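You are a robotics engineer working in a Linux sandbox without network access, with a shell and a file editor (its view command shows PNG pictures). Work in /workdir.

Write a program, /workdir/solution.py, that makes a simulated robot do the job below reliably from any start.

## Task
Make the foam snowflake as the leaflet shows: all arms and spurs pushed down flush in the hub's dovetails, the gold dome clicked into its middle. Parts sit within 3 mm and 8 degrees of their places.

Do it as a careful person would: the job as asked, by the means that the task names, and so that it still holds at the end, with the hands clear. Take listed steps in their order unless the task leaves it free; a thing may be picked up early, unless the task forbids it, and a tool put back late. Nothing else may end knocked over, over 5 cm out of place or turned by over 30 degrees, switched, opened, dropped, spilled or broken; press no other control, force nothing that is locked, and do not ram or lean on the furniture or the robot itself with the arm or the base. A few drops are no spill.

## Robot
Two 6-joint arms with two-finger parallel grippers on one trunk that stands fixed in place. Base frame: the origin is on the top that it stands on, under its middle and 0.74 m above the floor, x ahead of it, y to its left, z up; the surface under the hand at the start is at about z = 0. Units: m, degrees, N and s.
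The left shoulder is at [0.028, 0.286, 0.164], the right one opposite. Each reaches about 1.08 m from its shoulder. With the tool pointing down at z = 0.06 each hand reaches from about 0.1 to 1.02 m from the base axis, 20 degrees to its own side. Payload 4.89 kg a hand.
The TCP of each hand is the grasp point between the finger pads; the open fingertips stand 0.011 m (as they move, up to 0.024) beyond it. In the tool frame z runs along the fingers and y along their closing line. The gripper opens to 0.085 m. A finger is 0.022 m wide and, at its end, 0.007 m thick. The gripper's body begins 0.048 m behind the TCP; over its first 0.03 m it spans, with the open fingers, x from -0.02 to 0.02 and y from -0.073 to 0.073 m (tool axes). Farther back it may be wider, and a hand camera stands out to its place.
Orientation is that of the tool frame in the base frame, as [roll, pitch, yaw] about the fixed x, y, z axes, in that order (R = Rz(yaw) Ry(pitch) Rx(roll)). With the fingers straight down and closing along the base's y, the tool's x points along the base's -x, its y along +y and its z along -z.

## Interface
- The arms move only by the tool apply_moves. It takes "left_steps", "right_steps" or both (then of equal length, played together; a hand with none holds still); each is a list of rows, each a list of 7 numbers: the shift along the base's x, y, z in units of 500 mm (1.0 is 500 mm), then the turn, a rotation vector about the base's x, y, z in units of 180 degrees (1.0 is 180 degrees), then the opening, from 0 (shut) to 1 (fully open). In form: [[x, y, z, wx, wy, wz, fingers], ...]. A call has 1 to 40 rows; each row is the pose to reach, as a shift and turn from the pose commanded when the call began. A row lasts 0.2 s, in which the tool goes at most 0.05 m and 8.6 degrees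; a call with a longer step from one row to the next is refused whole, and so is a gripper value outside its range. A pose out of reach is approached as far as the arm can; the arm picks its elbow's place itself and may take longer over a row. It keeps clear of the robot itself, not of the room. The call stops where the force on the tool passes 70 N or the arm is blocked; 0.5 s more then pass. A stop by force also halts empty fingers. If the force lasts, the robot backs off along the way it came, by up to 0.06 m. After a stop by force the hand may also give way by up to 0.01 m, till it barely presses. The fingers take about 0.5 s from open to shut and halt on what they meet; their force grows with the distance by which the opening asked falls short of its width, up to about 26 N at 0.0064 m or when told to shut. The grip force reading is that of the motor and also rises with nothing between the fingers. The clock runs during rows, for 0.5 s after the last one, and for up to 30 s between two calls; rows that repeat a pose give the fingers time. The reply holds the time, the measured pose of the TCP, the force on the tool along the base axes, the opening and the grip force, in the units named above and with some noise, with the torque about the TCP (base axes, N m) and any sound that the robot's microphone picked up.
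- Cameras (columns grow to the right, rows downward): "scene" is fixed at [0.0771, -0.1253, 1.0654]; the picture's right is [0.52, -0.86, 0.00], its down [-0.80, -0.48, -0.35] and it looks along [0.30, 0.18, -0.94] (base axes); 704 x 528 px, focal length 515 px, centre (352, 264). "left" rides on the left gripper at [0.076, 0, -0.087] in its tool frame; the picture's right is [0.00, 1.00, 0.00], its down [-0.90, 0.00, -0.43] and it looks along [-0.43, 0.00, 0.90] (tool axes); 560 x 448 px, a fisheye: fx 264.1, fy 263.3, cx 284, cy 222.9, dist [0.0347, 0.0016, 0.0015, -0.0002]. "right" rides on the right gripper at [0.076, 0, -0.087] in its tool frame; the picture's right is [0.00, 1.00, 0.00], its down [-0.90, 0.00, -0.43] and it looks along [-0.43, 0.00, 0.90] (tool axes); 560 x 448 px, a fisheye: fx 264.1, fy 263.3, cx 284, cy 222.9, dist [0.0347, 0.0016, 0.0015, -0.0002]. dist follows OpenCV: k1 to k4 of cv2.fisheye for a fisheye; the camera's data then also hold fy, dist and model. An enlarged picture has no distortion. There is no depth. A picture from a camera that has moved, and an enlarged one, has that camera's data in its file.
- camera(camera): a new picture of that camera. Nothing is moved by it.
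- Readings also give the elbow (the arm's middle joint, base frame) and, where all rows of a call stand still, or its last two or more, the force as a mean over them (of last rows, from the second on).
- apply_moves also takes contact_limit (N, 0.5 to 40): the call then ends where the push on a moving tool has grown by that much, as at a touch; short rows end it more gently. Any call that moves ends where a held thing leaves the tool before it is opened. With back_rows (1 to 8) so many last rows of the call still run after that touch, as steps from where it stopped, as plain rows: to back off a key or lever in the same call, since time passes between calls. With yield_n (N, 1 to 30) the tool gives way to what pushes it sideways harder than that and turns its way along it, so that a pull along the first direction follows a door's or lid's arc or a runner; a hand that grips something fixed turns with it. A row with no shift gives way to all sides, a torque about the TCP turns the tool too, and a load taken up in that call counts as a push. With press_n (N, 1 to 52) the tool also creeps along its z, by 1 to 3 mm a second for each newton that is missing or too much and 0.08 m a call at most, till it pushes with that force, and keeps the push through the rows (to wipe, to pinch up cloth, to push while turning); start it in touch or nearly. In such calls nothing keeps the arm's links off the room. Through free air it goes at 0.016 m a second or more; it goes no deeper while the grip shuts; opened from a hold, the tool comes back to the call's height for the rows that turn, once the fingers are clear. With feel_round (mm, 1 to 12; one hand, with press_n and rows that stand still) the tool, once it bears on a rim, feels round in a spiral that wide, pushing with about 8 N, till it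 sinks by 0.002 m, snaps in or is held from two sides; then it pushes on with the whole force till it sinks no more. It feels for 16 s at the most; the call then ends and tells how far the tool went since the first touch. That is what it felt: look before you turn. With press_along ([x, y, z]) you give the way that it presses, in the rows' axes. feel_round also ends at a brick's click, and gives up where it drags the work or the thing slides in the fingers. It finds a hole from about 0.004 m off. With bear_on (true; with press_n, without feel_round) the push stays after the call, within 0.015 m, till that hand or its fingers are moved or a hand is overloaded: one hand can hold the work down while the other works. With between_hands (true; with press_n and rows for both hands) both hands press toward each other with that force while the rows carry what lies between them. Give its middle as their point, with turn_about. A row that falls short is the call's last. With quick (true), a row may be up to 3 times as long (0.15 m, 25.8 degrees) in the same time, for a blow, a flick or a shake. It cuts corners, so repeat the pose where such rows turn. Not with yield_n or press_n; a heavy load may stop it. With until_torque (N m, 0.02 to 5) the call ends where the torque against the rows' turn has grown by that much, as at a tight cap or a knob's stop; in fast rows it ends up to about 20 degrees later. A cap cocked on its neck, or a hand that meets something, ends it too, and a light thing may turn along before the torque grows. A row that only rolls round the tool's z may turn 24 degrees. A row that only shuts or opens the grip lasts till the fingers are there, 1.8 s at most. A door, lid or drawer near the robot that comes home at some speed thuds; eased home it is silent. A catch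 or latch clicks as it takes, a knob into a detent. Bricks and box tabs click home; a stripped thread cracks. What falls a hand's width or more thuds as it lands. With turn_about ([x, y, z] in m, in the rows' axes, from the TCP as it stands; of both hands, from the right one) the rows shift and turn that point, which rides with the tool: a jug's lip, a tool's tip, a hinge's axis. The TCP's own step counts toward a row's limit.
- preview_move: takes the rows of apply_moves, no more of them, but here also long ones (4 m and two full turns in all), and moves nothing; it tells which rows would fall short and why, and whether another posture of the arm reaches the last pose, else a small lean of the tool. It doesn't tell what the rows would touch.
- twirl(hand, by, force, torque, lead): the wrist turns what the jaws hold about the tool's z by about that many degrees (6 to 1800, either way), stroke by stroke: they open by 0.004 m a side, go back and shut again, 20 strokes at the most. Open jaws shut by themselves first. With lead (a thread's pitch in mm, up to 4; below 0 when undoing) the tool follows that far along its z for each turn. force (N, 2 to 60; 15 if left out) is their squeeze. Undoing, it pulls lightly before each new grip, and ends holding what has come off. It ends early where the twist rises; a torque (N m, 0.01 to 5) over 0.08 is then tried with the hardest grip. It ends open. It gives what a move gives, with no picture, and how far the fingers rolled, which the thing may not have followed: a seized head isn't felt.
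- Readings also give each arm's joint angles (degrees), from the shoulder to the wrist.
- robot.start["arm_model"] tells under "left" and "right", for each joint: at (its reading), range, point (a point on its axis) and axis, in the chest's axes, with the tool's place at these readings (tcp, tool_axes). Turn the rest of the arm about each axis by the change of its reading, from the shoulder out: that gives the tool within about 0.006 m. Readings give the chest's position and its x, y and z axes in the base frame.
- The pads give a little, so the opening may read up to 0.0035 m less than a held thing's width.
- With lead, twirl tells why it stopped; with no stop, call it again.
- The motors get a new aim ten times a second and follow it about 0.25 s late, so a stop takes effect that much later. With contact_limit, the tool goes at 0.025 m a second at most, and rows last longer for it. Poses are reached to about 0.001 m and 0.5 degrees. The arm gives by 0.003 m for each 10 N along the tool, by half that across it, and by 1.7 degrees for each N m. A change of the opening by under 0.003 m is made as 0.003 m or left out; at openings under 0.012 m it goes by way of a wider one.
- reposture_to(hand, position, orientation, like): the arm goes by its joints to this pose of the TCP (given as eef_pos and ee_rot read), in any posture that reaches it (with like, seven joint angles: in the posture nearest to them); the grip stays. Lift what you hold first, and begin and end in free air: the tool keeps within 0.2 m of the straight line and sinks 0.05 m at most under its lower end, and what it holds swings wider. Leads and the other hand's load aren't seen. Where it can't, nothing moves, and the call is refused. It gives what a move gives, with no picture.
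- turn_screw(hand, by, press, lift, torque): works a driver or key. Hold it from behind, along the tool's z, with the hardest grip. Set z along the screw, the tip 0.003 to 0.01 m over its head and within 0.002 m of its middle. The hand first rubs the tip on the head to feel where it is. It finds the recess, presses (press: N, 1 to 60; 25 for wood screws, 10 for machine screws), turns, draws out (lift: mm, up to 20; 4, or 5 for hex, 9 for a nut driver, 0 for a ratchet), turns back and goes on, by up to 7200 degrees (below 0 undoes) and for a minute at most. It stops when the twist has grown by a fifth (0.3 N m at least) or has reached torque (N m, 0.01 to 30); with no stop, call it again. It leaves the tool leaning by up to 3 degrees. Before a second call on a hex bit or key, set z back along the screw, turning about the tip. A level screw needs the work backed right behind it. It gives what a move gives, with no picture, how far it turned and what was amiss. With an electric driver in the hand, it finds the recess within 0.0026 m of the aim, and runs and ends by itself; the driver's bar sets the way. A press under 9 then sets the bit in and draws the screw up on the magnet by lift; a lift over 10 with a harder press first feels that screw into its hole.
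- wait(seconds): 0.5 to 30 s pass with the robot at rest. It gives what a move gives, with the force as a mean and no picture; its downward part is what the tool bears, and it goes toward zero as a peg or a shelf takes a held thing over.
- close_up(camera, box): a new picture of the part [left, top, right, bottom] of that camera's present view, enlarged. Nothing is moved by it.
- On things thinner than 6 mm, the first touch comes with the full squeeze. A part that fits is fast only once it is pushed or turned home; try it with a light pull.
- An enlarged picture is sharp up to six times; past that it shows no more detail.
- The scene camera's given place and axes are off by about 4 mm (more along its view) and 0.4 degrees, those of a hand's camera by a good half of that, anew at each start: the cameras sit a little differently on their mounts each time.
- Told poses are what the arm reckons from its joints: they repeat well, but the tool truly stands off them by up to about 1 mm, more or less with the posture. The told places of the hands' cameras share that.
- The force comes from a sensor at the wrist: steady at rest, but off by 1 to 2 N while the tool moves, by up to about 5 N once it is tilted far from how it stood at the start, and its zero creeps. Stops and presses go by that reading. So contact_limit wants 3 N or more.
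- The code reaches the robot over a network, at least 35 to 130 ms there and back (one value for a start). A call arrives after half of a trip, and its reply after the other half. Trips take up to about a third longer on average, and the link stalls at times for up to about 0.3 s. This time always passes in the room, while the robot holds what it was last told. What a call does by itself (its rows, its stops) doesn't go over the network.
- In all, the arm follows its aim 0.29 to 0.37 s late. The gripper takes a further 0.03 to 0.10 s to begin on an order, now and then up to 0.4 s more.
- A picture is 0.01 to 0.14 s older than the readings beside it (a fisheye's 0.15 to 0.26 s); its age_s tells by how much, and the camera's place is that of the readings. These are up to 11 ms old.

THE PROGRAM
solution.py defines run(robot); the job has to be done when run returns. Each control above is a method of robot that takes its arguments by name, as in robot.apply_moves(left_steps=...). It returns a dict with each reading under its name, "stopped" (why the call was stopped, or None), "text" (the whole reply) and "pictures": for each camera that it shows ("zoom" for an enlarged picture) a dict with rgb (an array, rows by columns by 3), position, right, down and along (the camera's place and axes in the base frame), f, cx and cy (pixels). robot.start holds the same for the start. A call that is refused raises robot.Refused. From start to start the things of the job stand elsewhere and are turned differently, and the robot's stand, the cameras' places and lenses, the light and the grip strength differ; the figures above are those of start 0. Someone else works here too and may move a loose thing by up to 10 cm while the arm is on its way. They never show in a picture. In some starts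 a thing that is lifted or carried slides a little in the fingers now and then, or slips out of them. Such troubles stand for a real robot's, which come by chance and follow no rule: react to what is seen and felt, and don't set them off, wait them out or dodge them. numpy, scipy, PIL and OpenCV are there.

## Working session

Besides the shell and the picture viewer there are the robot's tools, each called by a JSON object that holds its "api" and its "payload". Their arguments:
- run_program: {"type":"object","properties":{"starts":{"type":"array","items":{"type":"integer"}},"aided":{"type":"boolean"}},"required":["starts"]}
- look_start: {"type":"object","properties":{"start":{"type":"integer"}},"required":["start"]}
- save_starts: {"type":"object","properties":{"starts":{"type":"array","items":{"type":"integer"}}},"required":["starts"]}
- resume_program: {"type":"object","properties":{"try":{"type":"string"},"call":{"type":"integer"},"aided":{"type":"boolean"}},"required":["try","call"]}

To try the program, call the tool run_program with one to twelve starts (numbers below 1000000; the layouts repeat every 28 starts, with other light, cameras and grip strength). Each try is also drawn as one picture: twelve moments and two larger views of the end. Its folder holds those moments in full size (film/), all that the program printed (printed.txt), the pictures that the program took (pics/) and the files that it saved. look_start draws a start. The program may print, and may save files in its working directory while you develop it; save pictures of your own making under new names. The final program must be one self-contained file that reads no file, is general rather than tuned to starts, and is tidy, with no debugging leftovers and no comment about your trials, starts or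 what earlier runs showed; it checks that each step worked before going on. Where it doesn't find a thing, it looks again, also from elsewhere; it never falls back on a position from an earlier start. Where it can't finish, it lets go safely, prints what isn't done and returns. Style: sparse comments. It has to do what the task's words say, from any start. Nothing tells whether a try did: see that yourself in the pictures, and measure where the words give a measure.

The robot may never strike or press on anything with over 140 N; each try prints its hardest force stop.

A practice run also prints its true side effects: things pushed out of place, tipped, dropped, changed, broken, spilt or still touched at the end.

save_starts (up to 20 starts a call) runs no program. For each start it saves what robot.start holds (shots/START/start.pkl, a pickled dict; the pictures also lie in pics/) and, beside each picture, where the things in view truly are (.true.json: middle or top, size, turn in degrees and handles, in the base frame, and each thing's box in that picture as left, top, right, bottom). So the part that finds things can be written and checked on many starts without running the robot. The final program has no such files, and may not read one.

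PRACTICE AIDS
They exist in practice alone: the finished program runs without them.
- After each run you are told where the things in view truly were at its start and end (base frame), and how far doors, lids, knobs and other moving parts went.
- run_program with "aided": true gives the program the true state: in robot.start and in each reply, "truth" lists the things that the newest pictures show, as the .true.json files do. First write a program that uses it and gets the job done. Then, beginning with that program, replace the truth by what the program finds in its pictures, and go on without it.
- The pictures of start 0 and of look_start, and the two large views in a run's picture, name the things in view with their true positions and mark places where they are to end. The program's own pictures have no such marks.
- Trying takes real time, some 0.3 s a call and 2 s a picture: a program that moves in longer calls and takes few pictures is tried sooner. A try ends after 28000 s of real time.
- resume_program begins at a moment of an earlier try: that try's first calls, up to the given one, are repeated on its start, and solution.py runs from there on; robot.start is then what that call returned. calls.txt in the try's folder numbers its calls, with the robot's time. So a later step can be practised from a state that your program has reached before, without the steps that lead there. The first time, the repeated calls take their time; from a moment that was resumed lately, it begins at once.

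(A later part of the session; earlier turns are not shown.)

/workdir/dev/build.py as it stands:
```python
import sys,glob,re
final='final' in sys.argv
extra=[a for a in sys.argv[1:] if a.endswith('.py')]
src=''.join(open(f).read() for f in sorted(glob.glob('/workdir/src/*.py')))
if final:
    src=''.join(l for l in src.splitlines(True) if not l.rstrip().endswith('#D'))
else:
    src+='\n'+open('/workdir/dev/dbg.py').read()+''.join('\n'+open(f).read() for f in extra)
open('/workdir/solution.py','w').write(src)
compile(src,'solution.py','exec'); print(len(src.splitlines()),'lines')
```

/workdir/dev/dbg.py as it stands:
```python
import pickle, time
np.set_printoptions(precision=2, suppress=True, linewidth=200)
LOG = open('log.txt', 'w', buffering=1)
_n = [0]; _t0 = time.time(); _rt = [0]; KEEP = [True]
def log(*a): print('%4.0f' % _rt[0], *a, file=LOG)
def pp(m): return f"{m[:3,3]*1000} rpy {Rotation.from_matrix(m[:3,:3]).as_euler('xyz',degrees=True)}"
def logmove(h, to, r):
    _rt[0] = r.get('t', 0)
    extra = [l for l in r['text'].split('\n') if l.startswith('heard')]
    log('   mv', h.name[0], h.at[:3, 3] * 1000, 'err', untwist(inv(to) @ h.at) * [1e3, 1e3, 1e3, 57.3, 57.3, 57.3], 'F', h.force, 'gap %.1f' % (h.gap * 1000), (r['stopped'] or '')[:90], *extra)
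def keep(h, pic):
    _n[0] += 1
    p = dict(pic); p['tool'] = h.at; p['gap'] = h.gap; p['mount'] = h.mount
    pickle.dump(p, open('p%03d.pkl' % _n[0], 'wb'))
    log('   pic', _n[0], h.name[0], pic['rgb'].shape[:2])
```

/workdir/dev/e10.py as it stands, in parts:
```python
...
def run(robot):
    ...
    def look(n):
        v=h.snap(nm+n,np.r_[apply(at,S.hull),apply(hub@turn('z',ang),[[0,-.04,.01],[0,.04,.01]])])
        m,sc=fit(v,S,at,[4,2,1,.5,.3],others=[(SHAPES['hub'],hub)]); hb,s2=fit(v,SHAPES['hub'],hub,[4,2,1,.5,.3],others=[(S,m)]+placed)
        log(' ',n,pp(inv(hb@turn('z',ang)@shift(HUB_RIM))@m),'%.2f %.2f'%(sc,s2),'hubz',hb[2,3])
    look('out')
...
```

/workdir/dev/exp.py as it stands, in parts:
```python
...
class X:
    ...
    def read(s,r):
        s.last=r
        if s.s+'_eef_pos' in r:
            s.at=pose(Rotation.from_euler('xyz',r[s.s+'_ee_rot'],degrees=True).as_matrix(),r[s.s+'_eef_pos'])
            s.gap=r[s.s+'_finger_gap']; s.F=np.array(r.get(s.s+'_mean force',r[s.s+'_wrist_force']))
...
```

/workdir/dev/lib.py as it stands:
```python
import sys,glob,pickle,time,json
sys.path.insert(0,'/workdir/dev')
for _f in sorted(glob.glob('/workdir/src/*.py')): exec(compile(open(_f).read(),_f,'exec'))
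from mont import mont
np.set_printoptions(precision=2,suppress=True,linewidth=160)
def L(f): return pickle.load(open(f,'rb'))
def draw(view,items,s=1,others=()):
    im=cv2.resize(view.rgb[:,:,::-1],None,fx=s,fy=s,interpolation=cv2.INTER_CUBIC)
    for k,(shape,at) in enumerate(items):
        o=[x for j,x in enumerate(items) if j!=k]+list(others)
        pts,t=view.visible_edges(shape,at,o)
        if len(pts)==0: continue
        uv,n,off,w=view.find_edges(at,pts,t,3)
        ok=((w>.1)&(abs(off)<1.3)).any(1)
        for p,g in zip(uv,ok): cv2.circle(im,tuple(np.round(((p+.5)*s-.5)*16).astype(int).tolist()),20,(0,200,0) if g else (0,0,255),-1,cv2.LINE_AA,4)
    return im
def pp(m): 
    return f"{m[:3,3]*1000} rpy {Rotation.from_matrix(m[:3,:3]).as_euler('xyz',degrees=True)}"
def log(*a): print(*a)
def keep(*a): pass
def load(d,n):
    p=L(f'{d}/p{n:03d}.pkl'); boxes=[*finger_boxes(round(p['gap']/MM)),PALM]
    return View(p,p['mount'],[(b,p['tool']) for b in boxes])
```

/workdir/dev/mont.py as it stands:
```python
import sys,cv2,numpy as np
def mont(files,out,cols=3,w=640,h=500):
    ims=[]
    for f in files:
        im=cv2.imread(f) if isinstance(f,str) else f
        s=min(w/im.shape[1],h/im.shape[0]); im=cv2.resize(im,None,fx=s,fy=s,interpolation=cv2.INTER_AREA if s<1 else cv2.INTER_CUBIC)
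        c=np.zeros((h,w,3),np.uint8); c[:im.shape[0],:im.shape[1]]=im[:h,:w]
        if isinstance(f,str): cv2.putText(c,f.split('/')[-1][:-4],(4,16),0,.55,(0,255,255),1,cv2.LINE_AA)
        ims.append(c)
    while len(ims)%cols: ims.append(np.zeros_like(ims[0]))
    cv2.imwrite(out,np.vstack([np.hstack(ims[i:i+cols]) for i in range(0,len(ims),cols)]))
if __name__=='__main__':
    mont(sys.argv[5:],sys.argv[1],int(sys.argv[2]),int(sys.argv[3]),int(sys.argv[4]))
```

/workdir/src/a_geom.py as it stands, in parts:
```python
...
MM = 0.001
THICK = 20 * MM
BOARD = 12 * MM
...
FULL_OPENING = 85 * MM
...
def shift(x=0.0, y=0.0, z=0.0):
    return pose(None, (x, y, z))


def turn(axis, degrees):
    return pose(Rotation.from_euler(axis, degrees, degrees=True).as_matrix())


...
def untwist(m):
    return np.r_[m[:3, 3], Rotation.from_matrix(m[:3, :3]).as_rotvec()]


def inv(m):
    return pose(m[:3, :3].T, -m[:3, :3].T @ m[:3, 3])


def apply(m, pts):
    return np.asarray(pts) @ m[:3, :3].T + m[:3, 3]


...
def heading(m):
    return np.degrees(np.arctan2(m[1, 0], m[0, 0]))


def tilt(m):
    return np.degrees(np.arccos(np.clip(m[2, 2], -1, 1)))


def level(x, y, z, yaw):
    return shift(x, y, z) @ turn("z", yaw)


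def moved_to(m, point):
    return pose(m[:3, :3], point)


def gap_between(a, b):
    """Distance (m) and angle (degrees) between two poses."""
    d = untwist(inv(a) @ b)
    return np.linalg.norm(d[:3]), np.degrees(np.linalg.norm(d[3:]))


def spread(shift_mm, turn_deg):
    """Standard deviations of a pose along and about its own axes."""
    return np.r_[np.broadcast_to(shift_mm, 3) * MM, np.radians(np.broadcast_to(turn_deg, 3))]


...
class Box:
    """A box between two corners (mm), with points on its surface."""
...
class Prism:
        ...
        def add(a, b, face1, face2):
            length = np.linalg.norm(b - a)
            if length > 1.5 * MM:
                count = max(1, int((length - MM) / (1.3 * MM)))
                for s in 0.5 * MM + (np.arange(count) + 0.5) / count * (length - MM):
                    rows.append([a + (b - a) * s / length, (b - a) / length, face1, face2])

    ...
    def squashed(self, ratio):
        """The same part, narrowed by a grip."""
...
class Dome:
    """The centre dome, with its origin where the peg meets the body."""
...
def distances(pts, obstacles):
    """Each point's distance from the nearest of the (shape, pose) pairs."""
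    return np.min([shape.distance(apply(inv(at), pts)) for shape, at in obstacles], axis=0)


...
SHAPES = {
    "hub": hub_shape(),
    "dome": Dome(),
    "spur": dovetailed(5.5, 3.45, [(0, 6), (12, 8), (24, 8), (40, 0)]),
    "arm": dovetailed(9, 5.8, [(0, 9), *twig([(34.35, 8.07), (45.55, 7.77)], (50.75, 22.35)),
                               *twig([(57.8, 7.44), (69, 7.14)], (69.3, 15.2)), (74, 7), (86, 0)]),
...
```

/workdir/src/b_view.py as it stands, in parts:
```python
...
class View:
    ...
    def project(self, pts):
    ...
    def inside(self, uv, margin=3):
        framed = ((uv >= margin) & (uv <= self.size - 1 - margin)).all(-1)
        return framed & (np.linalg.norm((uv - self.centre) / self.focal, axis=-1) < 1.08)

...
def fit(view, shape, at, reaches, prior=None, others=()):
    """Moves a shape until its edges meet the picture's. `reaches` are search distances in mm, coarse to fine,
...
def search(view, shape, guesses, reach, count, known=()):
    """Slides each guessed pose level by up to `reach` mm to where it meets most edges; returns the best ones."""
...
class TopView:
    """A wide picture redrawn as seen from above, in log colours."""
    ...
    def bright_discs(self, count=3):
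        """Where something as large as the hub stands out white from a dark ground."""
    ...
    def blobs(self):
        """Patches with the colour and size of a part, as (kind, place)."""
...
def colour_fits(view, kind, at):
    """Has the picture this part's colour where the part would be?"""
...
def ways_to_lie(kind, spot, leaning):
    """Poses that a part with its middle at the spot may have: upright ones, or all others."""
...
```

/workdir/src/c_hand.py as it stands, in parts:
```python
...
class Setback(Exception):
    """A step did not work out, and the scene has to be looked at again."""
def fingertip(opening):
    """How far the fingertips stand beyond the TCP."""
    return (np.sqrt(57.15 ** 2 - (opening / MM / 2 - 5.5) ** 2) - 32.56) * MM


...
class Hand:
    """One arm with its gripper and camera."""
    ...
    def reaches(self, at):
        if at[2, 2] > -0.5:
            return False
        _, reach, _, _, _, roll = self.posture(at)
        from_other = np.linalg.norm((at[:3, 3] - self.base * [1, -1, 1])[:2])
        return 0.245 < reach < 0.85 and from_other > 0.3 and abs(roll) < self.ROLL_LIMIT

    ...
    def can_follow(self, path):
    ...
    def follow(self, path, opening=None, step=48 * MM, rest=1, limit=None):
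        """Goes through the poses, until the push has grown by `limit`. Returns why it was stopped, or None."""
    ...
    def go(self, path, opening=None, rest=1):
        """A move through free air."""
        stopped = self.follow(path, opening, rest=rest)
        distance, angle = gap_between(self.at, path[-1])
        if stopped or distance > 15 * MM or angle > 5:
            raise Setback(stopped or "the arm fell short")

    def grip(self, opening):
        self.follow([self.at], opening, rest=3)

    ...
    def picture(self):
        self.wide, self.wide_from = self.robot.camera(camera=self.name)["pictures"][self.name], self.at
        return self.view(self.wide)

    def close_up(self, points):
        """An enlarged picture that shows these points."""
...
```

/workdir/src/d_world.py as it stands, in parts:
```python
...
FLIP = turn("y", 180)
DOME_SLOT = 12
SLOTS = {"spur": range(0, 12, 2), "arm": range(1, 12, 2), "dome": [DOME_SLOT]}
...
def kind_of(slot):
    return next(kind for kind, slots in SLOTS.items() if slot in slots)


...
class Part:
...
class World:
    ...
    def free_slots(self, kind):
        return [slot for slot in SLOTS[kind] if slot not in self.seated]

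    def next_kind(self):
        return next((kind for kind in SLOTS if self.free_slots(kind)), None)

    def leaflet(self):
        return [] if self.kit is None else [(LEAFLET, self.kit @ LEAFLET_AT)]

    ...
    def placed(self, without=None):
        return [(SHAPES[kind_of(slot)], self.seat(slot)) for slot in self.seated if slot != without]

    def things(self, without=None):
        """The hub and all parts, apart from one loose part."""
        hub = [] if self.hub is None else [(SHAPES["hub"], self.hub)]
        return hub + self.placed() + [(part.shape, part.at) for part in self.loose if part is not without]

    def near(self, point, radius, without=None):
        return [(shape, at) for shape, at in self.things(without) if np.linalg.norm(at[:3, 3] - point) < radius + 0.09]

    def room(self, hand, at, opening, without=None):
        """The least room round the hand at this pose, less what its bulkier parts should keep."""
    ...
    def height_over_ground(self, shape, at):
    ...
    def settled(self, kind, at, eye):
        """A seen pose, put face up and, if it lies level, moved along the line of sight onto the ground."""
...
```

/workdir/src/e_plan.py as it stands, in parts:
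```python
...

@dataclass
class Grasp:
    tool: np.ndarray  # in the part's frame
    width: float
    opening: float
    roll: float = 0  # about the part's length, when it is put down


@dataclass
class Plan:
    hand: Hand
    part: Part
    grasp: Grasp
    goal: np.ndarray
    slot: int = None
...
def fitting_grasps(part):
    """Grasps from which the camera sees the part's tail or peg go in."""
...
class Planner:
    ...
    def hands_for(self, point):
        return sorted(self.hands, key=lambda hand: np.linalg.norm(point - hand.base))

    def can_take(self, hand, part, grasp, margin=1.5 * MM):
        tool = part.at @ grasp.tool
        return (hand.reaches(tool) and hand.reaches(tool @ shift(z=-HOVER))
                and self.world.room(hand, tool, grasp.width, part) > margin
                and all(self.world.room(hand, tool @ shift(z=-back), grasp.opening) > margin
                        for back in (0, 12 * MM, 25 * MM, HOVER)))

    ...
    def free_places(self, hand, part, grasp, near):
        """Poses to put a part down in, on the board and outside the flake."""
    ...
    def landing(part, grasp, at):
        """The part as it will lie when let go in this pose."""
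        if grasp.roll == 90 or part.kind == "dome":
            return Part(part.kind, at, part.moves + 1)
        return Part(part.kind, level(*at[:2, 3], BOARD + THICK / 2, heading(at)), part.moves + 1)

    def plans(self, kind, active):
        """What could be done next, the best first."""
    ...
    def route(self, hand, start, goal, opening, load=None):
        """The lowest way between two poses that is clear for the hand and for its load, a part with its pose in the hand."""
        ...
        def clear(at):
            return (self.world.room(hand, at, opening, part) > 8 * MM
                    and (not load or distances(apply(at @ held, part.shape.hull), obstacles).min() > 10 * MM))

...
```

```bash
cd /workdir; cat > src/f_job.py <<'EOF'


# ---------------------------------------------------------------- the job

COARSE, FINE = (5, 3, 1.5, 0.7, 0.3), (2, 1, 0.5, 0.3)
HUB_SPREAD = spread(10, [3, 3, 10])

# Places to look from: x, y to the hand's own side of the hub, z, and the hand's turn to that side.
LOOKOUTS = [(0.29, 0.08, 0.24, 0), (0.33, 0.32, 0.24, 0), (0.49, 0.28, 0.26, 0)]
MORE_LOOKOUTS = [(0.26, 0.0, 0.2, -50), (0.33, 0.2, 0.18, -30), (0.35, 0.48, 0.22, 30), (0.42, 0.12, 0.25, 110),
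                 (0.5, 0.42, 0.24, 120)]


class Job:
    def __init__(self, robot):
        readings = dict(robot.wait(seconds=0.5))
        self.hands = [Hand(robot, name, readings) for name in ("right", "left")]
        self.active = None
        self.world = World()
        self.planner = Planner(self.world, self.hands)
        self.home = set()

    # ------------------------------------------------------------ getting about

    def travel(self, hand, goal, opening=None, rest=3):
        wide = max(hand.gap, hand.opening if opening is None else opening)
        hand.go(self.planner.route(hand, hand.at, goal, wide, hand.load and (hand.load.part, hand.load.held)), opening, rest)

    def park(self, hand):
        goal = shift(0.35, 0.6 * hand.side, 0.34) @ FLIP
        if gap_between(hand.at, goal)[0] > 0.02:
            self.travel(hand, goal, rest=0)

    def use(self, hand):
        for other in self.hands:
            if other is not hand:
                self.park(other)
        self.active = hand

    def visit(self, hand, goal, opening):
        """Goes to a place to look from, if the arm can."""
        self.use(hand)
        if not (hand.reaches(goal) and self.world.room(hand, goal, opening) > 8 * MM
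                and hand.can_follow(self.planner.route(hand, hand.at, goal, opening))):
            return False
        self.travel(hand, goal, opening)
        return True

    def lookouts(self, hand, places):
        middle = 0.05 if self.world.kit is None else self.world.kit[1, 3]
        for x, y, z, yaw in places:
            if self.visit(hand, level(x, middle + y * hand.side, z, yaw * hand.side) @ FLIP, 0):
                yield hand.picture()

    # ------------------------------------------------------------ looking

    def fit_hub(self, view, reaches=FINE, others=()):
        world = self.world
        at, quality = fit(view, SHAPES["hub"], world.hub, reaches, (world.hub, HUB_SPREAD), [*world.placed(), *others])
        log("   hub", pp(at), "%.2f" % quality)  #D
        if quality > 0.45:
            world.hub = at
        return quality > 0.45

    def spot_hub(self, hand, wide):
        world, shape = self.world, SHAPES["hub"]
        if world.hub is not None and self.fit_hub(hand.close_up(apply(world.hub, shape.hull)), COARSE):
            return True
        facing = 0 if world.hub is None else heading(world.hub)
        for x, y, _ in TopView(wide, world.leaflet()).bright_discs():
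            guesses = [level(x, y, BOARD + THICK / 2, facing + yaw) for yaw in range(-30, 30, 4)]
            found = search(wide, shape, guesses, 25, 3)
            if found and found[0][0] > 0.3:
                view = hand.close_up(apply(found[0][1], shape.hull))
                at, quality = max((fit(view, shape, at, COARSE, (at, HUB_SPREAD)) for _, at in found), key=lambda r: r[1])
                log("hub found", pp(at), "%.2f %.2f" % (found[0][0], quality))  #D
                if quality > 0.45:
                    world.hub = at
                    if world.kit is None:
                        world.kit = level(*at[:2, 3], 0, heading(at))
                    return True
        return False

    def find_hub(self):
        for hand in self.hands:
            for wide in self.lookouts(hand, [(0.36, 0.06, 0.24, 0), *MORE_LOOKOUTS[:2], (0.42, -0.05, 0.3, 0)]):
                if self.spot_hub(hand, wide):
                    return hand
        raise Setback("the hub is not to be seen")

    def calibrate(self, hand):
        """Finds how the camera sits from two opposite looks at the hub."""
        seen = []
        for yaw in (-70, 110):
            goal = level(*self.world.hub[:2, 3], 0.12, -yaw * hand.side) @ shift(0.035) @ FLIP
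            if not self.visit(hand, goal, FULL_OPENING):
                return
            view = hand.close_up(apply(self.world.hub, SHAPES["hub"].hull))
            if not self.fit_hub(view, COARSE):
                raise Setback("the hub is not where it was")
            seen.append(self.world.hub[:3, 3])
        centre = np.r_[np.mean(seen, axis=0)[:2], BOARD + THICK / 2]
        error = view.at[:3, :3].T @ (centre - seen[-1])
        log("mount", hand.name, error * 1000)  #D
        if np.linalg.norm(error) < 9 * MM:
            hand.mount, hand.calibrated = shift(*error), True
            self.world.hub = moved_to(self.world.hub, centre)

    def seat_error(self, view, slot, reaches):
        """Where the part in a slot is, in the frame that it should have, and how well it was seen."""
        world, shape, seat = self.world, SHAPES[kind_of(slot)], self.world.seat(slot)
        others = [(SHAPES["hub"], world.hub), *world.placed(slot)]
        prior = seat, spread([1, 1, 4], 0.5 if slot == DOME_SLOT else 3)
        results = []
        for rise in (0, 5 * MM, 11 * MM):
            results.append(fit(view, shape, seat @ shift(z=rise), reaches, prior, others))
            if results[-1][1] > 0.8:
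                break
        at, quality = max(results, key=lambda result: result[1])
        log("   seat", slot, pp(inv(seat) @ at), "%.2f" % quality)  #D
        return inv(seat) @ at, quality

    def review_slots(self, hand):
        """Notes which slots hold a part, and which of those parts are not down."""
        world = self.world
        for slot in range(13):
            shape, seat = SHAPES[kind_of(slot)], world.seat(slot)
            if slot not in world.seated and not colour_fits(hand.view(hand.wide), kind_of(slot), seat):
                continue
            error, quality = self.seat_error(hand.close_up(apply(seat, shape.hull)), slot, FINE)
            if quality > (0.4 if slot in world.seated else 0.7) and in_slot(error):
                world.seated.add(slot)
                if error[2, 3] > 2.5 * MM:
                    self.home.discard(slot)
            else:
                world.seated.discard(slot)
                self.home.discard(slot)

    def review(self):
        hand = self.find_hub()
        if self.visit(hand, shift(*self.world.hub[:2, 3], 0.25) @ shift(0.03) @ FLIP, FULL_OPENING):
            if self.spot_hub(hand, hand.picture()):
                return self.review_slots(hand)
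        raise Setback("the hub is not to be seen from above")

    def identify(self, hand, wide, kind, spot, reach=35):
        """Looks closely for a part of this kind near the spot, and notes it."""
        world, shape = self.world, SHAPES[kind]
        known = world.near(spot, 0.12)
        best, quality, view = None, 0, None
        for leaning in (False, True):
            found = [at for score, at in search(wide, shape, ways_to_lie(kind, spot, leaning), reach, 6, known) if score > 0.25]
            if not found:
                continue
            if view is None or not view.inside(view.project(apply(found[0], shape.hull))).all():
                view = hand.close_up(apply(found[0], shape.middle) + Box((-50, -50, -10), (50, 50, 10)).hull * (1 if kind == "arm" else 0.7))
            for guess in found:
                prior = guess, spread(15, 0.5 if kind == "dome" and not leaning else 25)
                at, score = fit(view, shape, guess, COARSE, prior)
                if score > quality + 0.05 * leaning and self.is_plausible(view, kind, at):
                    best, quality = world.settled(kind, at, view.eye), score
            if quality > 0.8:
                break
        log("identify", kind, spot * 1000, "%.2f" % quality, "" if best is None else pp(best @ shift(*shape.middle)))  #D
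        if quality > 0.6:
            world.loose.append(Part(kind, best))

    def is_plausible(self, view, kind, at):
        world, shape = self.world, SHAPES[kind]
        overlap = distances(apply(at, shape.hull), world.things()) < -2 * MM
        duplicate = any(np.linalg.norm(apply(at, shape.middle) - apply(where, other.middle)) < 14 * MM
                        for other, where in world.things() if other is shape)
        return (-8 * MM < world.height_over_ground(shape, at) < 35 * MM and overlap.mean() < 0.15 and not duplicate
                and colour_fits(view, kind, at))

    def missing(self):
        return [kind for kind in SLOTS
                if len(self.world.free_slots(kind)) > sum(part.kind == kind for part in self.world.loose)]

    def scan(self, hand, wide):
        world = self.world
        for _ in range(2):
            count = len(world.loose)
            for kind, spot in TopView(wide, world.things() + world.leaflet()).blobs():
                x, y, _ = apply(inv(world.kit), spot)
                if kind in self.missing() and spot[0] > -0.02 and x < 0.38 and abs(y) < 0.58:
                    self.identify(hand, wide, kind, spot)
            if len(world.loose) == count:
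                break

    def scan_flake(self, hand, wide):
        """Looks for parts that lie on or against the flake, where their colour does not stand out."""
        for kind in self.missing():
            for x, y in [(0, 0), *(0.08 * turn("z", a)[:2, 0] for a in range(0, 360, 60))]:
                if kind in self.missing():
                    self.identify(hand, wide, kind, apply(self.world.hub, [x, y, 15 * MM]), 48)

    def survey(self):
        """Finds the hub, what is in it, and all loose parts."""
        world = self.world
        world.loose = []
        self.review()
        for hand in self.hands:
            if not hand.calibrated:
                self.calibrate(hand)
        for places in (LOOKOUTS, MORE_LOOKOUTS):
            for hand in sorted(self.hands, key=lambda hand: hand is not self.active):
                for place in places:
                    for wide in self.lookouts(hand, [place] if self.missing() else []):
                        self.scan(hand, wide)
                        if place is MORE_LOOKOUTS[0]:
                            self.scan_flake(hand, wide)
        log("survey", sorted(world.seated), [p.kind for p in world.loose], "missing", self.missing())  #D

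    def look_again(self, hand, part):
        """Updates a loose part's pose from close by."""
        view = hand.close_up(apply(part.at, part.shape.hull) + np.array([-6, 6])[:, None, None].repeat(3, 2).reshape(2, 1, 3)[0] * 0)
        view.blockers += self.world.leaflet()
        prior = part.at, spread(8, 0.5 if part.kind == "dome" and tilt(part.at) < 3 else 10)
        at, quality = fit(view, part.shape, part.at, COARSE, prior, self.world.near(part.middle, 0.05, part))
        log("   again", part.kind, pp(inv(part.at) @ at), "%.2f" % quality)  #D
        if quality > 0.65:
            part.at = self.world.settled(part.kind, at, view.eye)
            return
        self.world.loose.remove(part)
        wide = hand.picture()
        self.identify(hand, wide, part.kind, part.middle)
        self.scan(hand, wide)
        if part.kind in self.missing():
            raise Setback(f"a {part.kind} is not where it was")

    def look_at_load(self, hand, slot):
        """Measures the held part and the hub in one picture."""
        world, load = self.world, hand.load
        part, guess = load.part, hand.at @ load.held
        shape = part.shape if part.kind == "dome" else part.shape.squashed(min(hand.gap / load.grasp.width, 1))
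        hub = SHAPES["hub"].hull if slot == DOME_SLOT else apply(turn("z", 30 * slot), [[0, -0.04, 0.01], [0, 0.04, 0.01]])
        view = hand.close_up(np.r_[apply(guess, shape.hull[shape.hull[:, 0] < 45 * MM]), apply(world.hub, hub)])
        loose = spread([4, 1, 4], [0.7, 4, 0.7]) if part.kind != "dome" else spread(4, 1)
        at, quality = fit(view, shape, guess, (3, *FINE), (guess, loose))
        if quality < 0.75:
            pivot = inv(load.held) @ shift(z=10 * MM)
            turned = [guess @ pivot @ turn("y", angle) @ inv(pivot) for angle in range(-30, 31, 6)]
            found = search(view, shape, turned, 14, 5, world.near(guess[:3, 3], 0.05, part))
            at, quality = max([(at, quality), *(fit(view, shape, start, COARSE, (start, loose * 2)) for _, start in found)],
                              key=lambda result: result[1])
        log("   load", pp(inv(guess) @ at), "%.2f" % quality)  #D
        if quality < 0.55:
            raise Setback(f"the {part.kind} is not to be seen in the fingers")
        load.held = inv(hand.at) @ at
        if not (self.fit_hub(view, (3, *FINE), [(shape, at)]) or self.fit_hub(view, (8, *COARSE), [(shape, at)])):
            raise Setback("the hub is not where it was")

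    # ------------------------------------------------------------ handling

    def take(self, hand, part, grasp):
        tool = part.at @ grasp.tool
        hand.go([tool @ shift(z=-30 * MM)], grasp.opening, rest=0)
        stopped = hand.follow([tool], step=5 * MM, limit=5)
        if stopped or gap_between(hand.at, tool)[0] > 3 * MM:
            raise Setback("the fingers met something on their way down")
        hand.grip(0)
        if not 0.4 * grasp.width < hand.gap < grasp.width + 3 * MM:
            hand.grip(grasp.opening)
            raise Setback(f"the {part.kind} is not between the fingers")
        held = inv(hand.at) @ part.at
        nominal = inv(grasp.tool)
        hand.load = Load(part, grasp, moved_to(nominal, [held[0, 3], nominal[1, 3], held[2, 3]]))
        hand.go([shift(z=50 * MM) @ hand.at])
        self.check_load(hand)

    @staticmethod
    def check_load(hand):
        if hand.gap < 0.4 * hand.load.grasp.width:
            raise Setback(f"the {hand.load.part.kind} slipped out of the fingers")

    def release(self, hand):
        """Opens a little and draws the fingers off the part."""
        hand.grip(hand.load.grasp.width + RELEASE)
        self.world.loose = [part for part in self.world.loose if part is not hand.load.part]
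        hand.load = None
        hand.follow([hand.at @ shift(z=-35 * MM)], step=15 * MM, rest=2)

    def put_down(self, hand, goal):
        load = hand.load
        tool = goal @ inv(load.held)
        self.travel(hand, shift(z=40 * MM) @ tool, rest=0)
        self.check_load(hand)
        hand.go([shift(z=15 * MM) @ tool], rest=0)
        hand.follow([tool], step=3 * MM, limit=3)
        self.release(hand)
        self.world.loose.append(self.planner.landing(load.part, load.grasp, goal))

    def line_up(self, hand, slot, target):
        """Brings the held part to a pose given in the hub's frame, by what the camera shows."""
        for _ in range(5):
            hand.go([self.world.hub @ target @ inv(hand.load.held)], rest=2)
            self.check_load(hand)
            self.look_at_load(hand, slot)
            error = untwist(inv(self.world.hub @ target) @ hand.at @ hand.load.held)
            log("   error", error * [1e3, 1e3, 1e3, 57.3, 57.3, 57.3])  #D
            if (np.abs(error) < spread([0.4, 0.3, 0.8], [1, 1, 1])).all():
                return

    def insert(self, hand, slot, goal):
        world, load = self.world, hand.load
        seat, depth = inv(world.hub) @ goal, Dome.PEG if slot == DOME_SLOT else THICK

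        def tool(height, nudge=0.0):
            return world.hub @ seat @ shift(nudge, 0, height) @ inv(load.held)

        self.travel(hand, tool(depth + 30 * MM), rest=0)
        for nudge in np.array([0, 0.5, -0.4]) * MM:
            self.check_load(hand)
            hand.go([tool(depth + 14 * MM)], rest=2)
            self.look_at_load(hand, slot)
            short = next((h for h in np.arange(0, 7, 1.5) * MM
                          if world.room(hand, tool(h), load.grasp.width + RELEASE, load.part) > 0), None)
            if short is None or not hand.reaches(tool(short)):
                raise Setback(f"the {load.part.kind} has slid too far in the fingers")
            self.line_up(hand, slot, seat @ shift(nudge, 0, depth + 2 * MM))
            free = hand.force[2]
            hand.follow([tool(depth - 3.5 * MM, nudge)], step=1.2 * MM, rest=2, limit=12)
            if hand.force[2] - free < 2.5 and (inv(tool(depth)) @ hand.at)[2, 3] > 2 * MM:
                break
        else:
            raise Setback(f"the {load.part.kind} does not enter the hub")
        hand.follow([tool(short + (0.5 if slot == DOME_SLOT else -0.6) * MM)], step=2.5 * MM, rest=2, limit=8)
        self.check_load(hand)
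        self.look_at_load(hand, slot)
        error = inv(world.hub @ seat) @ hand.at @ load.held
        log("   in", pp(error))  #D
        if not in_slot(error, depth - 4 * MM):
            raise Setback(f"the {load.part.kind} has not gone into the hub")
        self.release(hand)
        world.seated.add(slot)

    def press(self, hand, slot, force):
        """Pushes the part in a slot down with the shut fingers."""
        top = Dome.SKIRT + Dome.CAP if slot == DOME_SLOT else THICK / 2
        spot = apply(self.world.seat(slot), [0 if slot == DOME_SLOT else 2 * MM, 0, top + fingertip(0)])
        tool = level(*spot, heading(hand.at) + 180) @ FLIP
        hand.go([shift(z=30 * MM) @ tool], 0, rest=2)
        hand.follow([shift(z=-14 * MM) @ tool], step=2 * MM, limit=force)
        hand.follow([shift(z=40 * MM) @ tool], rest=0)
        hand.grip(50 * MM)

    def stand_over(self, slot):
        """The hand that now hovers where it sees the slot."""
        seat = self.world.seat(slot)
        if self.active and np.linalg.norm((self.active.at[:3, 3] - apply(seat, [0.02, 0, 0.05]))) < 0.035:
            return self.active
        for hand, yaw in itertools.product(self.planner.hands_for(seat[:3, 3]), (0, 40, -40)):
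            if self.visit(hand, seat @ turn("z", yaw) @ shift(0.02, 0, 0.06) @ FLIP, 50 * MM):
                return hand
        raise Setback("no hand gets over the hub")

    def finish(self, slot):
        """Sees to it that a part that is in its slot is flush, and that the dome has clicked."""
        hand, shape = self.stand_over(slot), SHAPES[kind_of(slot)]
        latched = slot != DOME_SLOT or "snap" in hand.heard
        for force in (18, 28, 36, None):
            seat = self.world.seat(slot)
            view = hand.close_up(np.r_[apply(seat, shape.hull), apply(self.world.hub, SHAPES["hub"].hull)])
            if not self.fit_hub(view):
                raise Setback("the hub is not where it was")
            error, quality = self.seat_error(view, slot, FINE)
            if quality < 0.5 or not in_slot(error):
                break
            if latched and error[2, 3] < 1.5 * MM and tilt(error) < 3:
                self.home.add(slot)
                return
            if force:
                self.press(hand, slot, force + 6 * (slot == DOME_SLOT))
                latched = latched or "snap" in hand.heard or force > 30
        self.world.seated.discard(slot)
        raise Setback(f"the {kind_of(slot)} does not sit in the hub")

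    def let_go(self, hand):
        """Sets down whatever the hand holds, and gets the hand clear."""
        hand.follow([hand.at @ shift(z=-max(2 * MM, 0.085 - hand.at[2, 3]))], step=15 * MM)
        load = hand.load
        if load and hand.gap > 3 * MM:
            here = apply(hand.at @ load.held, load.part.shape.middle)
            for goal in itertools.islice(self.planner.free_places(hand, load.part, load.grasp, here), 0, 60, 5):
                try:
                    if hand.can_follow(self.planner.route(hand, hand.at, goal @ inv(load.held), hand.gap)):
                        return self.put_down(hand, goal)
                except Setback:
                    if hand.gap < 3 * MM:
                        break
            else:
                hand.follow([moved_to(hand.at, [*hand.at[:2, 3], 0.03])], step=3 * MM, limit=3)
                return self.release(hand)
        hand.load = None

    # ------------------------------------------------------------ the order of work

    def is_workable(self, plan):
        hand, grasp = plan.hand, plan.grasp
        self.use(hand)
        pick, place = plan.part.at @ grasp.tool, plan.goal @ grasp.tool
        try:
            there = self.planner.route(hand, hand.at, pick @ shift(z=-HOVER), grasp.opening)
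            across = self.planner.route(hand, shift(z=50 * MM) @ pick, shift(z=45 * MM) @ place, grasp.width,
                                        (plan.part, inv(grasp.tool)))
        except Setback:
            return False
        return hand.can_follow(there[::-3][::-1] + [pick] + across[::-3][::-1] + [place, place @ shift(z=-35 * MM)])

    def step(self, kind):
        plan = next(filter(self.is_workable, self.planner.plans(kind, self.active)), None)
        if plan is None:
            raise Setback(f"no {kind} is to be had")
        hand, part, grasp = plan.hand, plan.part, plan.grasp
        log("PLAN", hand.name, part.kind, pp(part.at @ shift(*part.shape.middle)), "slot", plan.slot, "lean %.0f" % (180 - tilt(part.at @ grasp.tool)), "roll", grasp.roll, "" if plan.slot is not None else pp(plan.goal))  #D
        before = part.at
        self.travel(hand, part.at @ grasp.tool @ shift(z=-HOVER), max(grasp.opening, 45 * MM))
        self.look_again(hand, part)
        distance, angle = gap_between(before, part.at)
        if part not in self.world.loose or distance > 10 * MM or angle > 12 or not self.planner.can_take(hand, part, grasp, 0):
            return
        self.take(hand, part, grasp)
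        if plan.slot is None:
            self.put_down(hand, plan.goal)
        else:
            hand.heard = ""
            self.insert(hand, plan.slot, plan.goal)

    def build(self):
        world, known, setbacks = self.world, False, 0
        for _ in range(150):
            try:
                if not known:
                    self.survey()
                    known = True
                if world.seated - self.home:
                    self.finish(min(world.seated - self.home))
                elif world.next_kind():
                    self.step(world.next_kind())
                else:
                    self.review()
                    if len(self.home) == 13:
                        return
                    known = world.next_kind() is None
            except Setback as why:
                print(f"Looking again: {why}.")
                log("SETBACK", why)  #D
                known, setbacks = False, setbacks + 1
                if self.active:
                    self.let_go(self.active)
                if setbacks == 15: 
                    return
                if setbacks == 4: return  #D

    def leave(self):
        for hand in self.hands:
            if hand.load:
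                self.let_go(hand)
        for hand in sorted(self.hands, key=lambda hand: hand is not self.active):
            self.park(hand)


def run(robot):
    job = Job(robot)
    try:
        job.build()
    finally:
        undone = {kind: sum(slot not in job.home for slot in slots) for kind, slots in SLOTS.items()}
        if any(undone.values()):
            print("Not done, still to be seated:", ", ".join(f"{count} {kind}" for kind, count in undone.items() if count))
        else:
            print("The snowflake is complete.")
        job.leave()
EOF
python - <<'EOF'
s=open('/workdir/src/f_job.py').read()
s=s.replace("apply(part.at, part.shape.hull) + np.array([-6, 6])[:, None, None].repeat(3, 2).reshape(2, 1, 3)[0] * 0)","apply(part.at, part.shape.hull))")
s=s.replace('''class Job:
''','''@dataclass
class Load:
    part: Part
    grasp: Grasp
    held: np.ndarray  # the part's pose in the tool frame


def in_slot(error, height=16 * MM):
    """Is a part that is so far off its seated pose in its slot, if perhaps not down?"""
    return np.linalg.norm(error[:2, 3]) < 3 * MM and -4 * MM < error[2, 3] < height and tilt(error) < 10


class Job:
''')
open('/workdir/src/f_job.py','w').write(s)
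EOF
python dev/build.py
```

```text
1476 lines
```

{"api": "run_program", "payload": {"starts": [22]}}

```text
start 22: the program ran to its end; ended at 366 s after 324 calls; force stops 0; side effects: none; picture: runs/012_start22/film.png
truly, at the start (base frame, m): snowflake arm middle [0.474, 0.342, 0.022], turned -127.0 degrees; snowflake spur middle [0.427, 0.115, 0.022], turned 119.0 degrees; snowflake arm middle [0.318, -0.328, 0.022], turned -163.0 degrees; snowflake spur middle [0.247, 0.01, 0.022], turned 105.0 degrees; snowflake arm middle [0.367, 0.281, 0.022], turned 85.0 degrees; snowflake spur middle [0.235, 0.094, 0.022], turned 122.0 degrees; snowflake arm middle [0.429, -0.136, 0.022], turned 28.0 degrees; snowflake spur middle [0.301, -0.198, 0.022], turned 112.0 degrees; snowflake arm middle [0.495, 0.021, 0.022], turned -88.0 degrees; snowflake spur middle [0.241, -0.115, 0.022], turned -105.0 degrees; snowflake arm middle [0.174, -0.283, 0.01], turned 85.0 degrees; snowflake spur middle [0.309, -0.116, 0.022], turned 59.0 degrees; centre dome middle [0.511, -0.22, 0.029], turned -90.0 degrees; snowflake leaflet middle [0.636, -0.02, 0.145], turned -90.0 degrees; snowflake kit board middle [0.479, -0.02, 0.012], turned -90.0 degrees; snowflake hub middle [0.377, -0.02, 0.022], turned -90.0 degrees
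truly, at the end (base frame, m): snowflake arm middle [0.474, 0.342, 0.022], turned -127.0 degrees; snowflake spur middle [0.254, 0.27, 0.022], turned 0.0 degrees; snowflake arm middle [0.318, -0.328, 0.022], turned -163.0 degrees; snowflake spur middle [0.286, 0.182, 0.022], turned -177.0 degrees; snowflake arm middle [0.367, 0.281, 0.022], turned 85.0 degrees; snowflake spur middle [0.359, 0.179, 0.022], turned 3.0 degrees; snowflake arm middle [0.429, -0.136, 0.022], turned 28.0 degrees; snowflake spur middle [0.301, -0.198, 0.022], turned 112.0 degrees; snowflake arm middle [0.495, 0.021, 0.022], turned -88.0 degrees; snowflake spur middle [0.241, -0.115, 0.022], turned -105.0 degrees; snowflake arm middle [0.174, -0.283, 0.01], turned 85.0 degrees; snowflake spur middle [0.461, 0.213, 0.022], turned 0.0 degrees; centre dome middle [0.511, -0.22, 0.029], turned -90.0 degrees
Looking again: the spur has not gone into the hub.
Looking again: the spur has not gone into the hub.
Looking again: the spur is not to be seen in the fingers.
Looking again: the spur has not gone into the hub.
Not done, still to be seated: 6 spur, 6 arm, 1 dome
```

```bash
cd /workdir; wc -l src/*.py; grep -v "   pic" runs/012_start22/log.txt | cut -c1-170 | head -100
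```

```text
  266 src/a_geom.py
  227 src/b_view.py
  175 src/c_hand.py
  109 src/d_world.py
  197 src/e_plan.py
  486 src/f_job.py
 1460 total
   5    mv l [349.3 599.6 339.8] err [ 0.7 -0.4  0.2  0.   0.   0. ] F [ 0.  -0.4  0.2] gap 85.3 
   9    mv r [359.6 -10.5 240.1] err [ 0.4 -0.5 -0.1  0.1  0.1 -0.1] F [-0.3  0.5 -0.9] gap 0.0 
   9 hub found [375.35 -19.54  24.03] rpy [-0.13  0.02  0.16] 0.87 0.92
  12    mv r [405.7 -19.7 249.7] err [-0.35 -0.16  0.3   0.1   0.    0.4 ] F [-1.5  1.  -0.5] gap 85.3 
  12    hub [375.66 -19.71  24.2 ] rpy [-0.12  0.04  0.15] 0.94
  12    seat 0 [ 0.41 -0.08  4.24] rpy [-0.35  0.55  0.28] 0.21
  12    seat 2 [-0.81 -0.04 -2.17] rpy [-0.08 -1.74 -0.61] 0.11
  12    seat 4 [-0.52 -0.4   0.22] rpy [ 0.53 -0.71  0.34] 0.11
  12    seat 6 [-0.41  0.33  0.33] rpy [-0.4  -0.5  -0.12] 0.17
  12    seat 8 [0.33 0.12 1.81] rpy [-2.08 -5.53 -0.14] 0.15
  12    seat 10 [-0.05  0.24  0.82] rpy [-0.39 -0.15 -0.34] 0.11
  16    mv r [387.4 -52.6 120.2] err [ 0.08 -0.22 -0.2  -0.1   0.1  -0.1 ] F [-1.2 -0.2 -0.5] gap 85.3 
  16    hub [377.56 -19.42  23.73] rpy [-0.04  0.1   0.16] 0.92
  20    mv r [378.5 -21.  120.2] err [-0.15 -0.   -0.1  -0.14 -0.15 -0.14] F [-0.9 -0.3 -0.5] gap 85.3 
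  23    mv r [365.7  13.8 119.8] err [-0.28 -0.21  0.2   0.1   0.2   0.1 ] F [-0.5 -0.5 -0.3] gap 85.3 
  23    hub [375.77 -22.16  23.92] rpy [-0.12 -0.05  0.15] 0.91
  23 mount right [-1.31  0.07  2.15]
  28    mv r [ 349.9 -599.4  340.5] err [ 0.1  0.6 -0.5 -0.1 -0.6 -0.2] F [-0.2 -0.9 -0.3] gap 85.3 
  36    mv l [388.5  12.3 120.2] err [-0.14  0.2  -0.2  -0.   -0.1  -0.1 ] F [-0.4  0.3 -0.3] gap 85.3 
  36    hub [375.94 -18.75  24.28] rpy [-0.2   0.06  0.06] 0.88
  39    mv l [378.  -18.5 120.1] err [-0.06 -0.18  0.   -0.15 -0.1   0.15] F [-0.3  0.3 -0.1] gap 85.3 
  43    mv l [364.5 -51.2 119.9] err [ 0.6   0.35  0.1   0.1   0.4  -0.2 ] F [-0.1  0.4  0. ] gap 85.3 
  43    hub [380.75 -19.28  24.03] rpy [-0.09  0.04  0.03] 0.90
  43 mount left [-2.35 -0.35  2.08]
  47    mv l [290.2  60.4 240.2] err [-0.2  -0.06 -0.2  -0.1  -0.3   0.2 ] F [-0.3 -0.2 -0.6] gap 0.0 
  47 identify spur [ 302.69 -198.01   28.  ] 0.92 [ 302.33 -197.24   22.  ] rpy [  0.     0.   111.75]
  47 identify spur [ 309.16 -112.83   28.  ] 0.96 [ 309.7 -115.1   22. ] rpy [ 0.    0.   58.77]
  47 identify spur [ 242.32 -111.     28.  ] 0.89 [ 241.68 -114.84   22.  ] rpy [   0.      0.   -105.12]
  47 identify spur [248.19   8.17  28.  ] 0.93 [247.72  10.15  22.  ] rpy [  0.     0.   104.55]
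  47 identify spur [236.33  93.16  28.  ] 0.98 [235.92  94.34  22.  ] rpy [  0.     0.   122.01]
  47 identify spur [423.72 121.35  28.  ] 1.00 [426.99 114.7   22.  ] rpy [  0.     0.   118.81]
  47 identify arm [ 182.69 -262.43   28.  ] 0.00 
  47 identify arm [ 431.63 -133.66   28.  ] 0.86 [ 429.72 -135.47   22.  ] rpy [ 0.   0.  27.8]
  47 identify arm [368.26 285.01  28.  ] 0.86 [367.41 280.55  22.  ] rpy [ 0.    0.   85.03]
  47 identify arm [472.66 339.76  28.  ] 0.85 [473.87 341.21  22.  ] rpy [   0.      0.   -126.75]
  47 identify dome [ 505.55 -218.94   28.  ] 0.53 [ 501.71 -209.57   38.26] rpy [-7.    9.76 90.64]
  47 identify arm [ 182.69 -262.43   28.  ] 0.00 
  47 identify dome [ 505.55 -218.94   28.  ] 0.54 [ 499.09 -207.35   40.  ] rpy [-10.63  12.38  89.63]
  58    mv l [329.7 300.4 239.7] err [ 0.3  -0.06  0.3   0.2   0.1  -0.3 ] F [-0.4 -0.4 -0.3] gap 0.0 
  58 identify arm [489.57  24.69  28.  ] 0.86 [495.87  22.25  22.  ] rpy [  0.     0.   -88.24]
  62    mv l [490.2 260.6 259.5] err [-0.2   0.14  0.5  -0.1   0.1   0.1 ] F [-0.7  0.2  0.1] gap 0.0 
  65    mv l [349.2 599.8 341. ] err [ 0.8 -0.2 -1.   0.4 -0.2  0.1] F [-0.3 -0.6  0.3] gap 0.0 
  71    mv r [289.5 -98.9 239.6] err [ 0.5   0.64  0.4  -0.    0.1   0.2 ] F [-1.  -1.1 -0.4] gap 0.0 
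  71 identify arm [ 316.07 -327.85   28.  ] 0.93 [ 317.58 -329.     22.  ] rpy [   0.      0.   -163.04]
  71 identify arm [ 184.28 -281.76   28.  ] 0.89 [ 173.74 -284.43   10.  ] rpy [ 0.    0.   85.42]
  76    mv r [ 330.1 -340.   239.9] err [-0.1  -0.46  0.1  -0.    0.2   0.1 ] F [-0.7  0.1 -0.3] gap 0.0 
  76 identify dome [ 498.12 -225.17   28.  ] 0.90 [ 509.25 -220.97   30.  ] rpy [  0.     0.   -81.84]
  76 survey [] ['spur', 'spur', 'spur', 'spur', 'spur', 'spur', 'arm', 'arm', 'arm', 'arm', 'arm', 'arm', 'dome'] missing []
  76 PLAN right spur [ 309.7 -115.1   22. ] rpy [ 0.    0.   58.77] slot 2 lean 0 roll 0 
  81    mv r [ 311.8 -110.2   99.7] err [-0.28  0.75 -0.11  0.2  -0.1  -0.13] F [-0.9 -1.1 -1. ] gap 45.2 
  81    again spur [-1.94  0.18 -0.09] rpy [-0.1   0.25  0.15] 0.98
  83    mv r [ 311.2 -112.8   70.1] err [ 0.29 -0.32 -0.51  0.2  -0.1   0.02] F [-1.1  0.1 -0.4] gap 30.5 
  85    mv r [ 311.8 -112.5   39.7] err [-0.28 -0.68 -0.11 -0.3   0.1   0.02] F [-0.8 -0.2 -0.3] gap 30.5 
  87    mv r [ 311.8 -112.4   39.8] err [-0.09  0.05 -0.1   0.    0.    0.  ] F [-1.1 -0.2  0.1] gap 9.2 
  88    mv r [ 311.5 -112.9   89.2] err [ 0.58 -0.    0.6   0.    0.    0.  ] F [-1.5 -0.2 -1. ] gap 9.2 
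  91    mv r [416.5  46.3  90.1] err [-1.09 -0.44 -0.4  -0.21 -0.1  -0.07] F [-1.   0.1 -0.3] gap 9.2 
  92    mv r [415.   45.4  73.7] err [ 0.41  0.41  0.    0.49  0.1  -0.07] F [-0.9 -0.5 -0.3] gap 9.2 
  92    load [ 0.13 -0.01 -0.1 ] rpy [0.14 0.   0.  ] 0.61
  92    hub [376.82 -20.55  22.01] rpy [-0.16  0.    0.13] 0.84
  94    mv r [413.9  43.4  62.1] err [ 0.48 -0.41 -0.33 -0.42 -0.14  0.02] F [-0.4 -0.1 -0.4] gap 9.2 
  94    load [ 0.35 -0.1   0.08] rpy [0.25 0.   0.01] 0.75
  94    hub [376.87 -20.37  21.97] rpy [-0.19  0.01  0.15] 0.82
  94    error [-0.28 -0.44  0.44  0.67 -0.16 -0.03]
  95    mv r [413.1  44.4  61. ] err [-0.14  0.54  0.6   0.03  0.04  0.03] F [-1.1  0.8 -0.4] gap 9.2 
  95    load [-0.56  0.39  0.04] rpy [-0.01  0.14  0.02] 0.76
  95    hub [376.53 -20.82  21.81] rpy [-0.16  0.03  0.14] 0.82
  95    error [ 0.13  0.86 -0.4  -0.07  0.18 -0.01]
  97    mv r [413.9  43.6  61.8] err [ 0.11 -0.21 -0.34  0.07  0.18  0.01] F [-1.5 -0.1 -0.6] gap 9.2 
  97    load [ 0.07 -0.42  0.26] rpy [ 0.13 -0.13  0.03] 0.72
  97    hub [376.75 -21.68  22.92] rpy [-0.16  0.01  0.14] 0.84
  97    error [ 0.55 -0.05 -0.45  0.08  0.06  0.03]
  98    mv r [413.9  43.3  62.1] err [-0.31 -0.21  0.18 -0.08  0.06 -0.03] F [-1.  -0.1 -0.8] gap 9.2 
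  98    load [ 0.3   0.2  -0.28] rpy [ 0.01  0.11 -0.01] 0.73
  98    hub [376.75 -20.68  22.  ] rpy [-0.17  0.03  0.15] 0.78
  98    error [-0.3  -0.49  0.49  0.08  0.16  0.01]
 100    mv r [413.8  43.3  62.1] err [ 0.29 -0.42 -0.44  0.32 -0.04 -0.01] F [-1.8  0.3 -0.5] gap 9.2 
 100    load [ 0.05  0.02 -0.18] rpy [-0.11  0.01  0.01] 0.77
 100    hub [376.75 -20.63  21.8 ] rpy [-0.18  0.01  0.14] 0.83
 100    error [-0.28 -0.54  0.44 -0.41 -0.03  0.03]
 102    mv r [412.8  44.5  55.1] err [-0.27  1.08  1.04 -0.29 -0.23 -0.03] F [-1.  -0.2 -0.8] gap 9.2 
 105    mv r [413.9  44.1  39.6] err [-0.52 -0.06 -0.55  0.01  0.17 -0.03] F [-1.4  0.  -0.5] gap 9.2 
 105    load [10.9  -0.41 18.25] rpy [-0.64 36.8  -0.68] 0.57
 105    hub [376.82 -20.61  21.71] rpy [-0.18  0.02  0.15] 0.74
 105    in [11.37 -0.43 18.32] rpy [-0.67 36.97 -0.67]
 105 SETBACK the spur has not gone into the hub
 107    mv r [413.8  43.7  85.4] err [ 0.56 -0.51 -0.4   0.    0.    0.  ] F [-0.7 -0.2 -0.5] gap 9.2 
 111    mv r [447.4 210.8  65.5] err [ 0.4  -0.38  0.42 -0.08 -0.16 -0.01] F [0.  1.1 0.6] gap 9.2 
 112    mv r [449.2 211.7  49.7] err [-6.57  0.51 -5.85 -0.19 -0.66  0.22] F [ 5.5 -0.5 16.9] gap 9.2 
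 113    mv r [448.5 212.2  47.3] err [-13.58   1.   -16.34   0.11  -0.36   0.23] F [ 0.3 -0.4  0.1] gap 9.2 stopped in row 3 (right hand): the force on the tool changed b
 115    mv r [447.9 212.2  47.9] err [ 0.11  0.   -0.84 -0.1   0.5   0.  ] F [0.4 0.7 0.3] gap 24.0 
 116    mv r [426.6 212.   76.1] err [ 0.16 -0.14 -0.34  0.    0.    0.  ] F [0.  0.8 0.2] gap 24.0 
 120    mv r [359.7 -79.4 240. ] err [ 0.3   0.14  0.    0.2   0.2  -0.2 ] F [-1.1  0.3 -1. ] gap 0.0 
 120    hub [375.92 -21.16  21.91] rpy [-0.11  0.08  0.14] 0.90
 122    mv r [406.2 -21.  249.9] err [-0.28  0.16  0.1  -0.1  -0.3   0.3 ] F [-0.9  0.4 -0.9] gap 85.3 
 122    hub [376.38 -21.1   22.12] rpy [-0.13  0.06  0.13] 0.93
 122    seat 0 [ 0.44 -0.    4.17] rpy [-0.25  0.88  0.2 ] 0.21
 122    seat 2 [-0.02 -0.19  1.01] rpy [ 0.6  -0.22  0.46] 0.11
 122    seat 4 [-0.13 -0.88  2.74] rpy [ 0.52 -2.87  0.21] 0.08
 122    seat 6 [-0.37 -0.3   0.29] rpy [ 0.39 -0.47  0.25] 0.18
 122    seat 8 [-0.08  0.29  0.63] rpy [-0.56 -0.44 -0.31] 0.13
```

```bash
cd /workdir; grep -n -B1 " load " runs/012_start22/log.txt | cut -c1-100 | head -24; cat > dev/t8.py <<'EOF'
from lib import *
d=sys.argv[1]; ims=[]
kind=sys.argv[2]
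for n in map(int,sys.argv[3:]):
    v=load(d,n); p=v.pic
    g=fitting_grasps(Part(kind,np.eye(4)))[0]; guess=p['tool']@inv(g.tool)
    S=SHAPES[kind] if kind=='dome' else SHAPES[kind].squashed(p['gap']/g.width)
    at,q=fit(v,S,guess,(3,*FINE),(guess,spread([4,1,4],[.7,4,.7]))); print(n,pp(inv(guess)@at),q)
    cv2.imwrite(f'/tmp/i{n}.png',draw(v,[(S,at)],2)); ims.append(f'/tmp/i{n}.png')
import subprocess; subprocess.run(['python','dev/mont.py','/tmp/m.png','3','700','800',*ims])
EOF
```

```text
111-  92    pic 54 r (560, 560)
112:  92    load [ 0.13 -0.01 -0.1 ] rpy [0.14 0.   0.  ] 0.61
--
115-  94    pic 55 r (560, 560)
116:  94    load [ 0.35 -0.1   0.08] rpy [0.25 0.   0.01] 0.75
--
120-  95    pic 56 r (560, 560)
121:  95    load [-0.56  0.39  0.04] rpy [-0.01  0.14  0.02] 0.76
--
125-  97    pic 57 r (560, 560)
126:  97    load [ 0.07 -0.42  0.26] rpy [ 0.13 -0.13  0.03] 0.72
--
130-  98    pic 58 r (560, 560)
131:  98    load [ 0.3   0.2  -0.28] rpy [ 0.01  0.11 -0.01] 0.73
--
135- 100    pic 59 r (560, 560)
136: 100    load [ 0.05  0.02 -0.18] rpy [-0.11  0.01  0.01] 0.77
--
141- 105    pic 60 r (560, 560)
142: 105    load [10.9  -0.41 18.25] rpy [-0.64 36.8  -0.68] 0.57
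--
244- 169    pic 110 l (560, 560)
245: 169    load [ 0.15 -0.51  0.65] rpy [-0.08  0.09 -0.04] 0.71
--
```

```bash
cd /workdir; python dev/t8.py runs/012_start22 spur 54 59 60
```

```text
54 [-0.22 -0.01 -0.3 ] rpy [ 0.15 -0.03  0.02] 0.6286970376968384
59 [-0.01  0.04 -0.4 ] rpy [0.17 0.13 0.04] 0.7949501872062683
60 [-0.78 -0.19 -0.02] rpy [0.06 0.23 0.06] 0.48430564999580383
```

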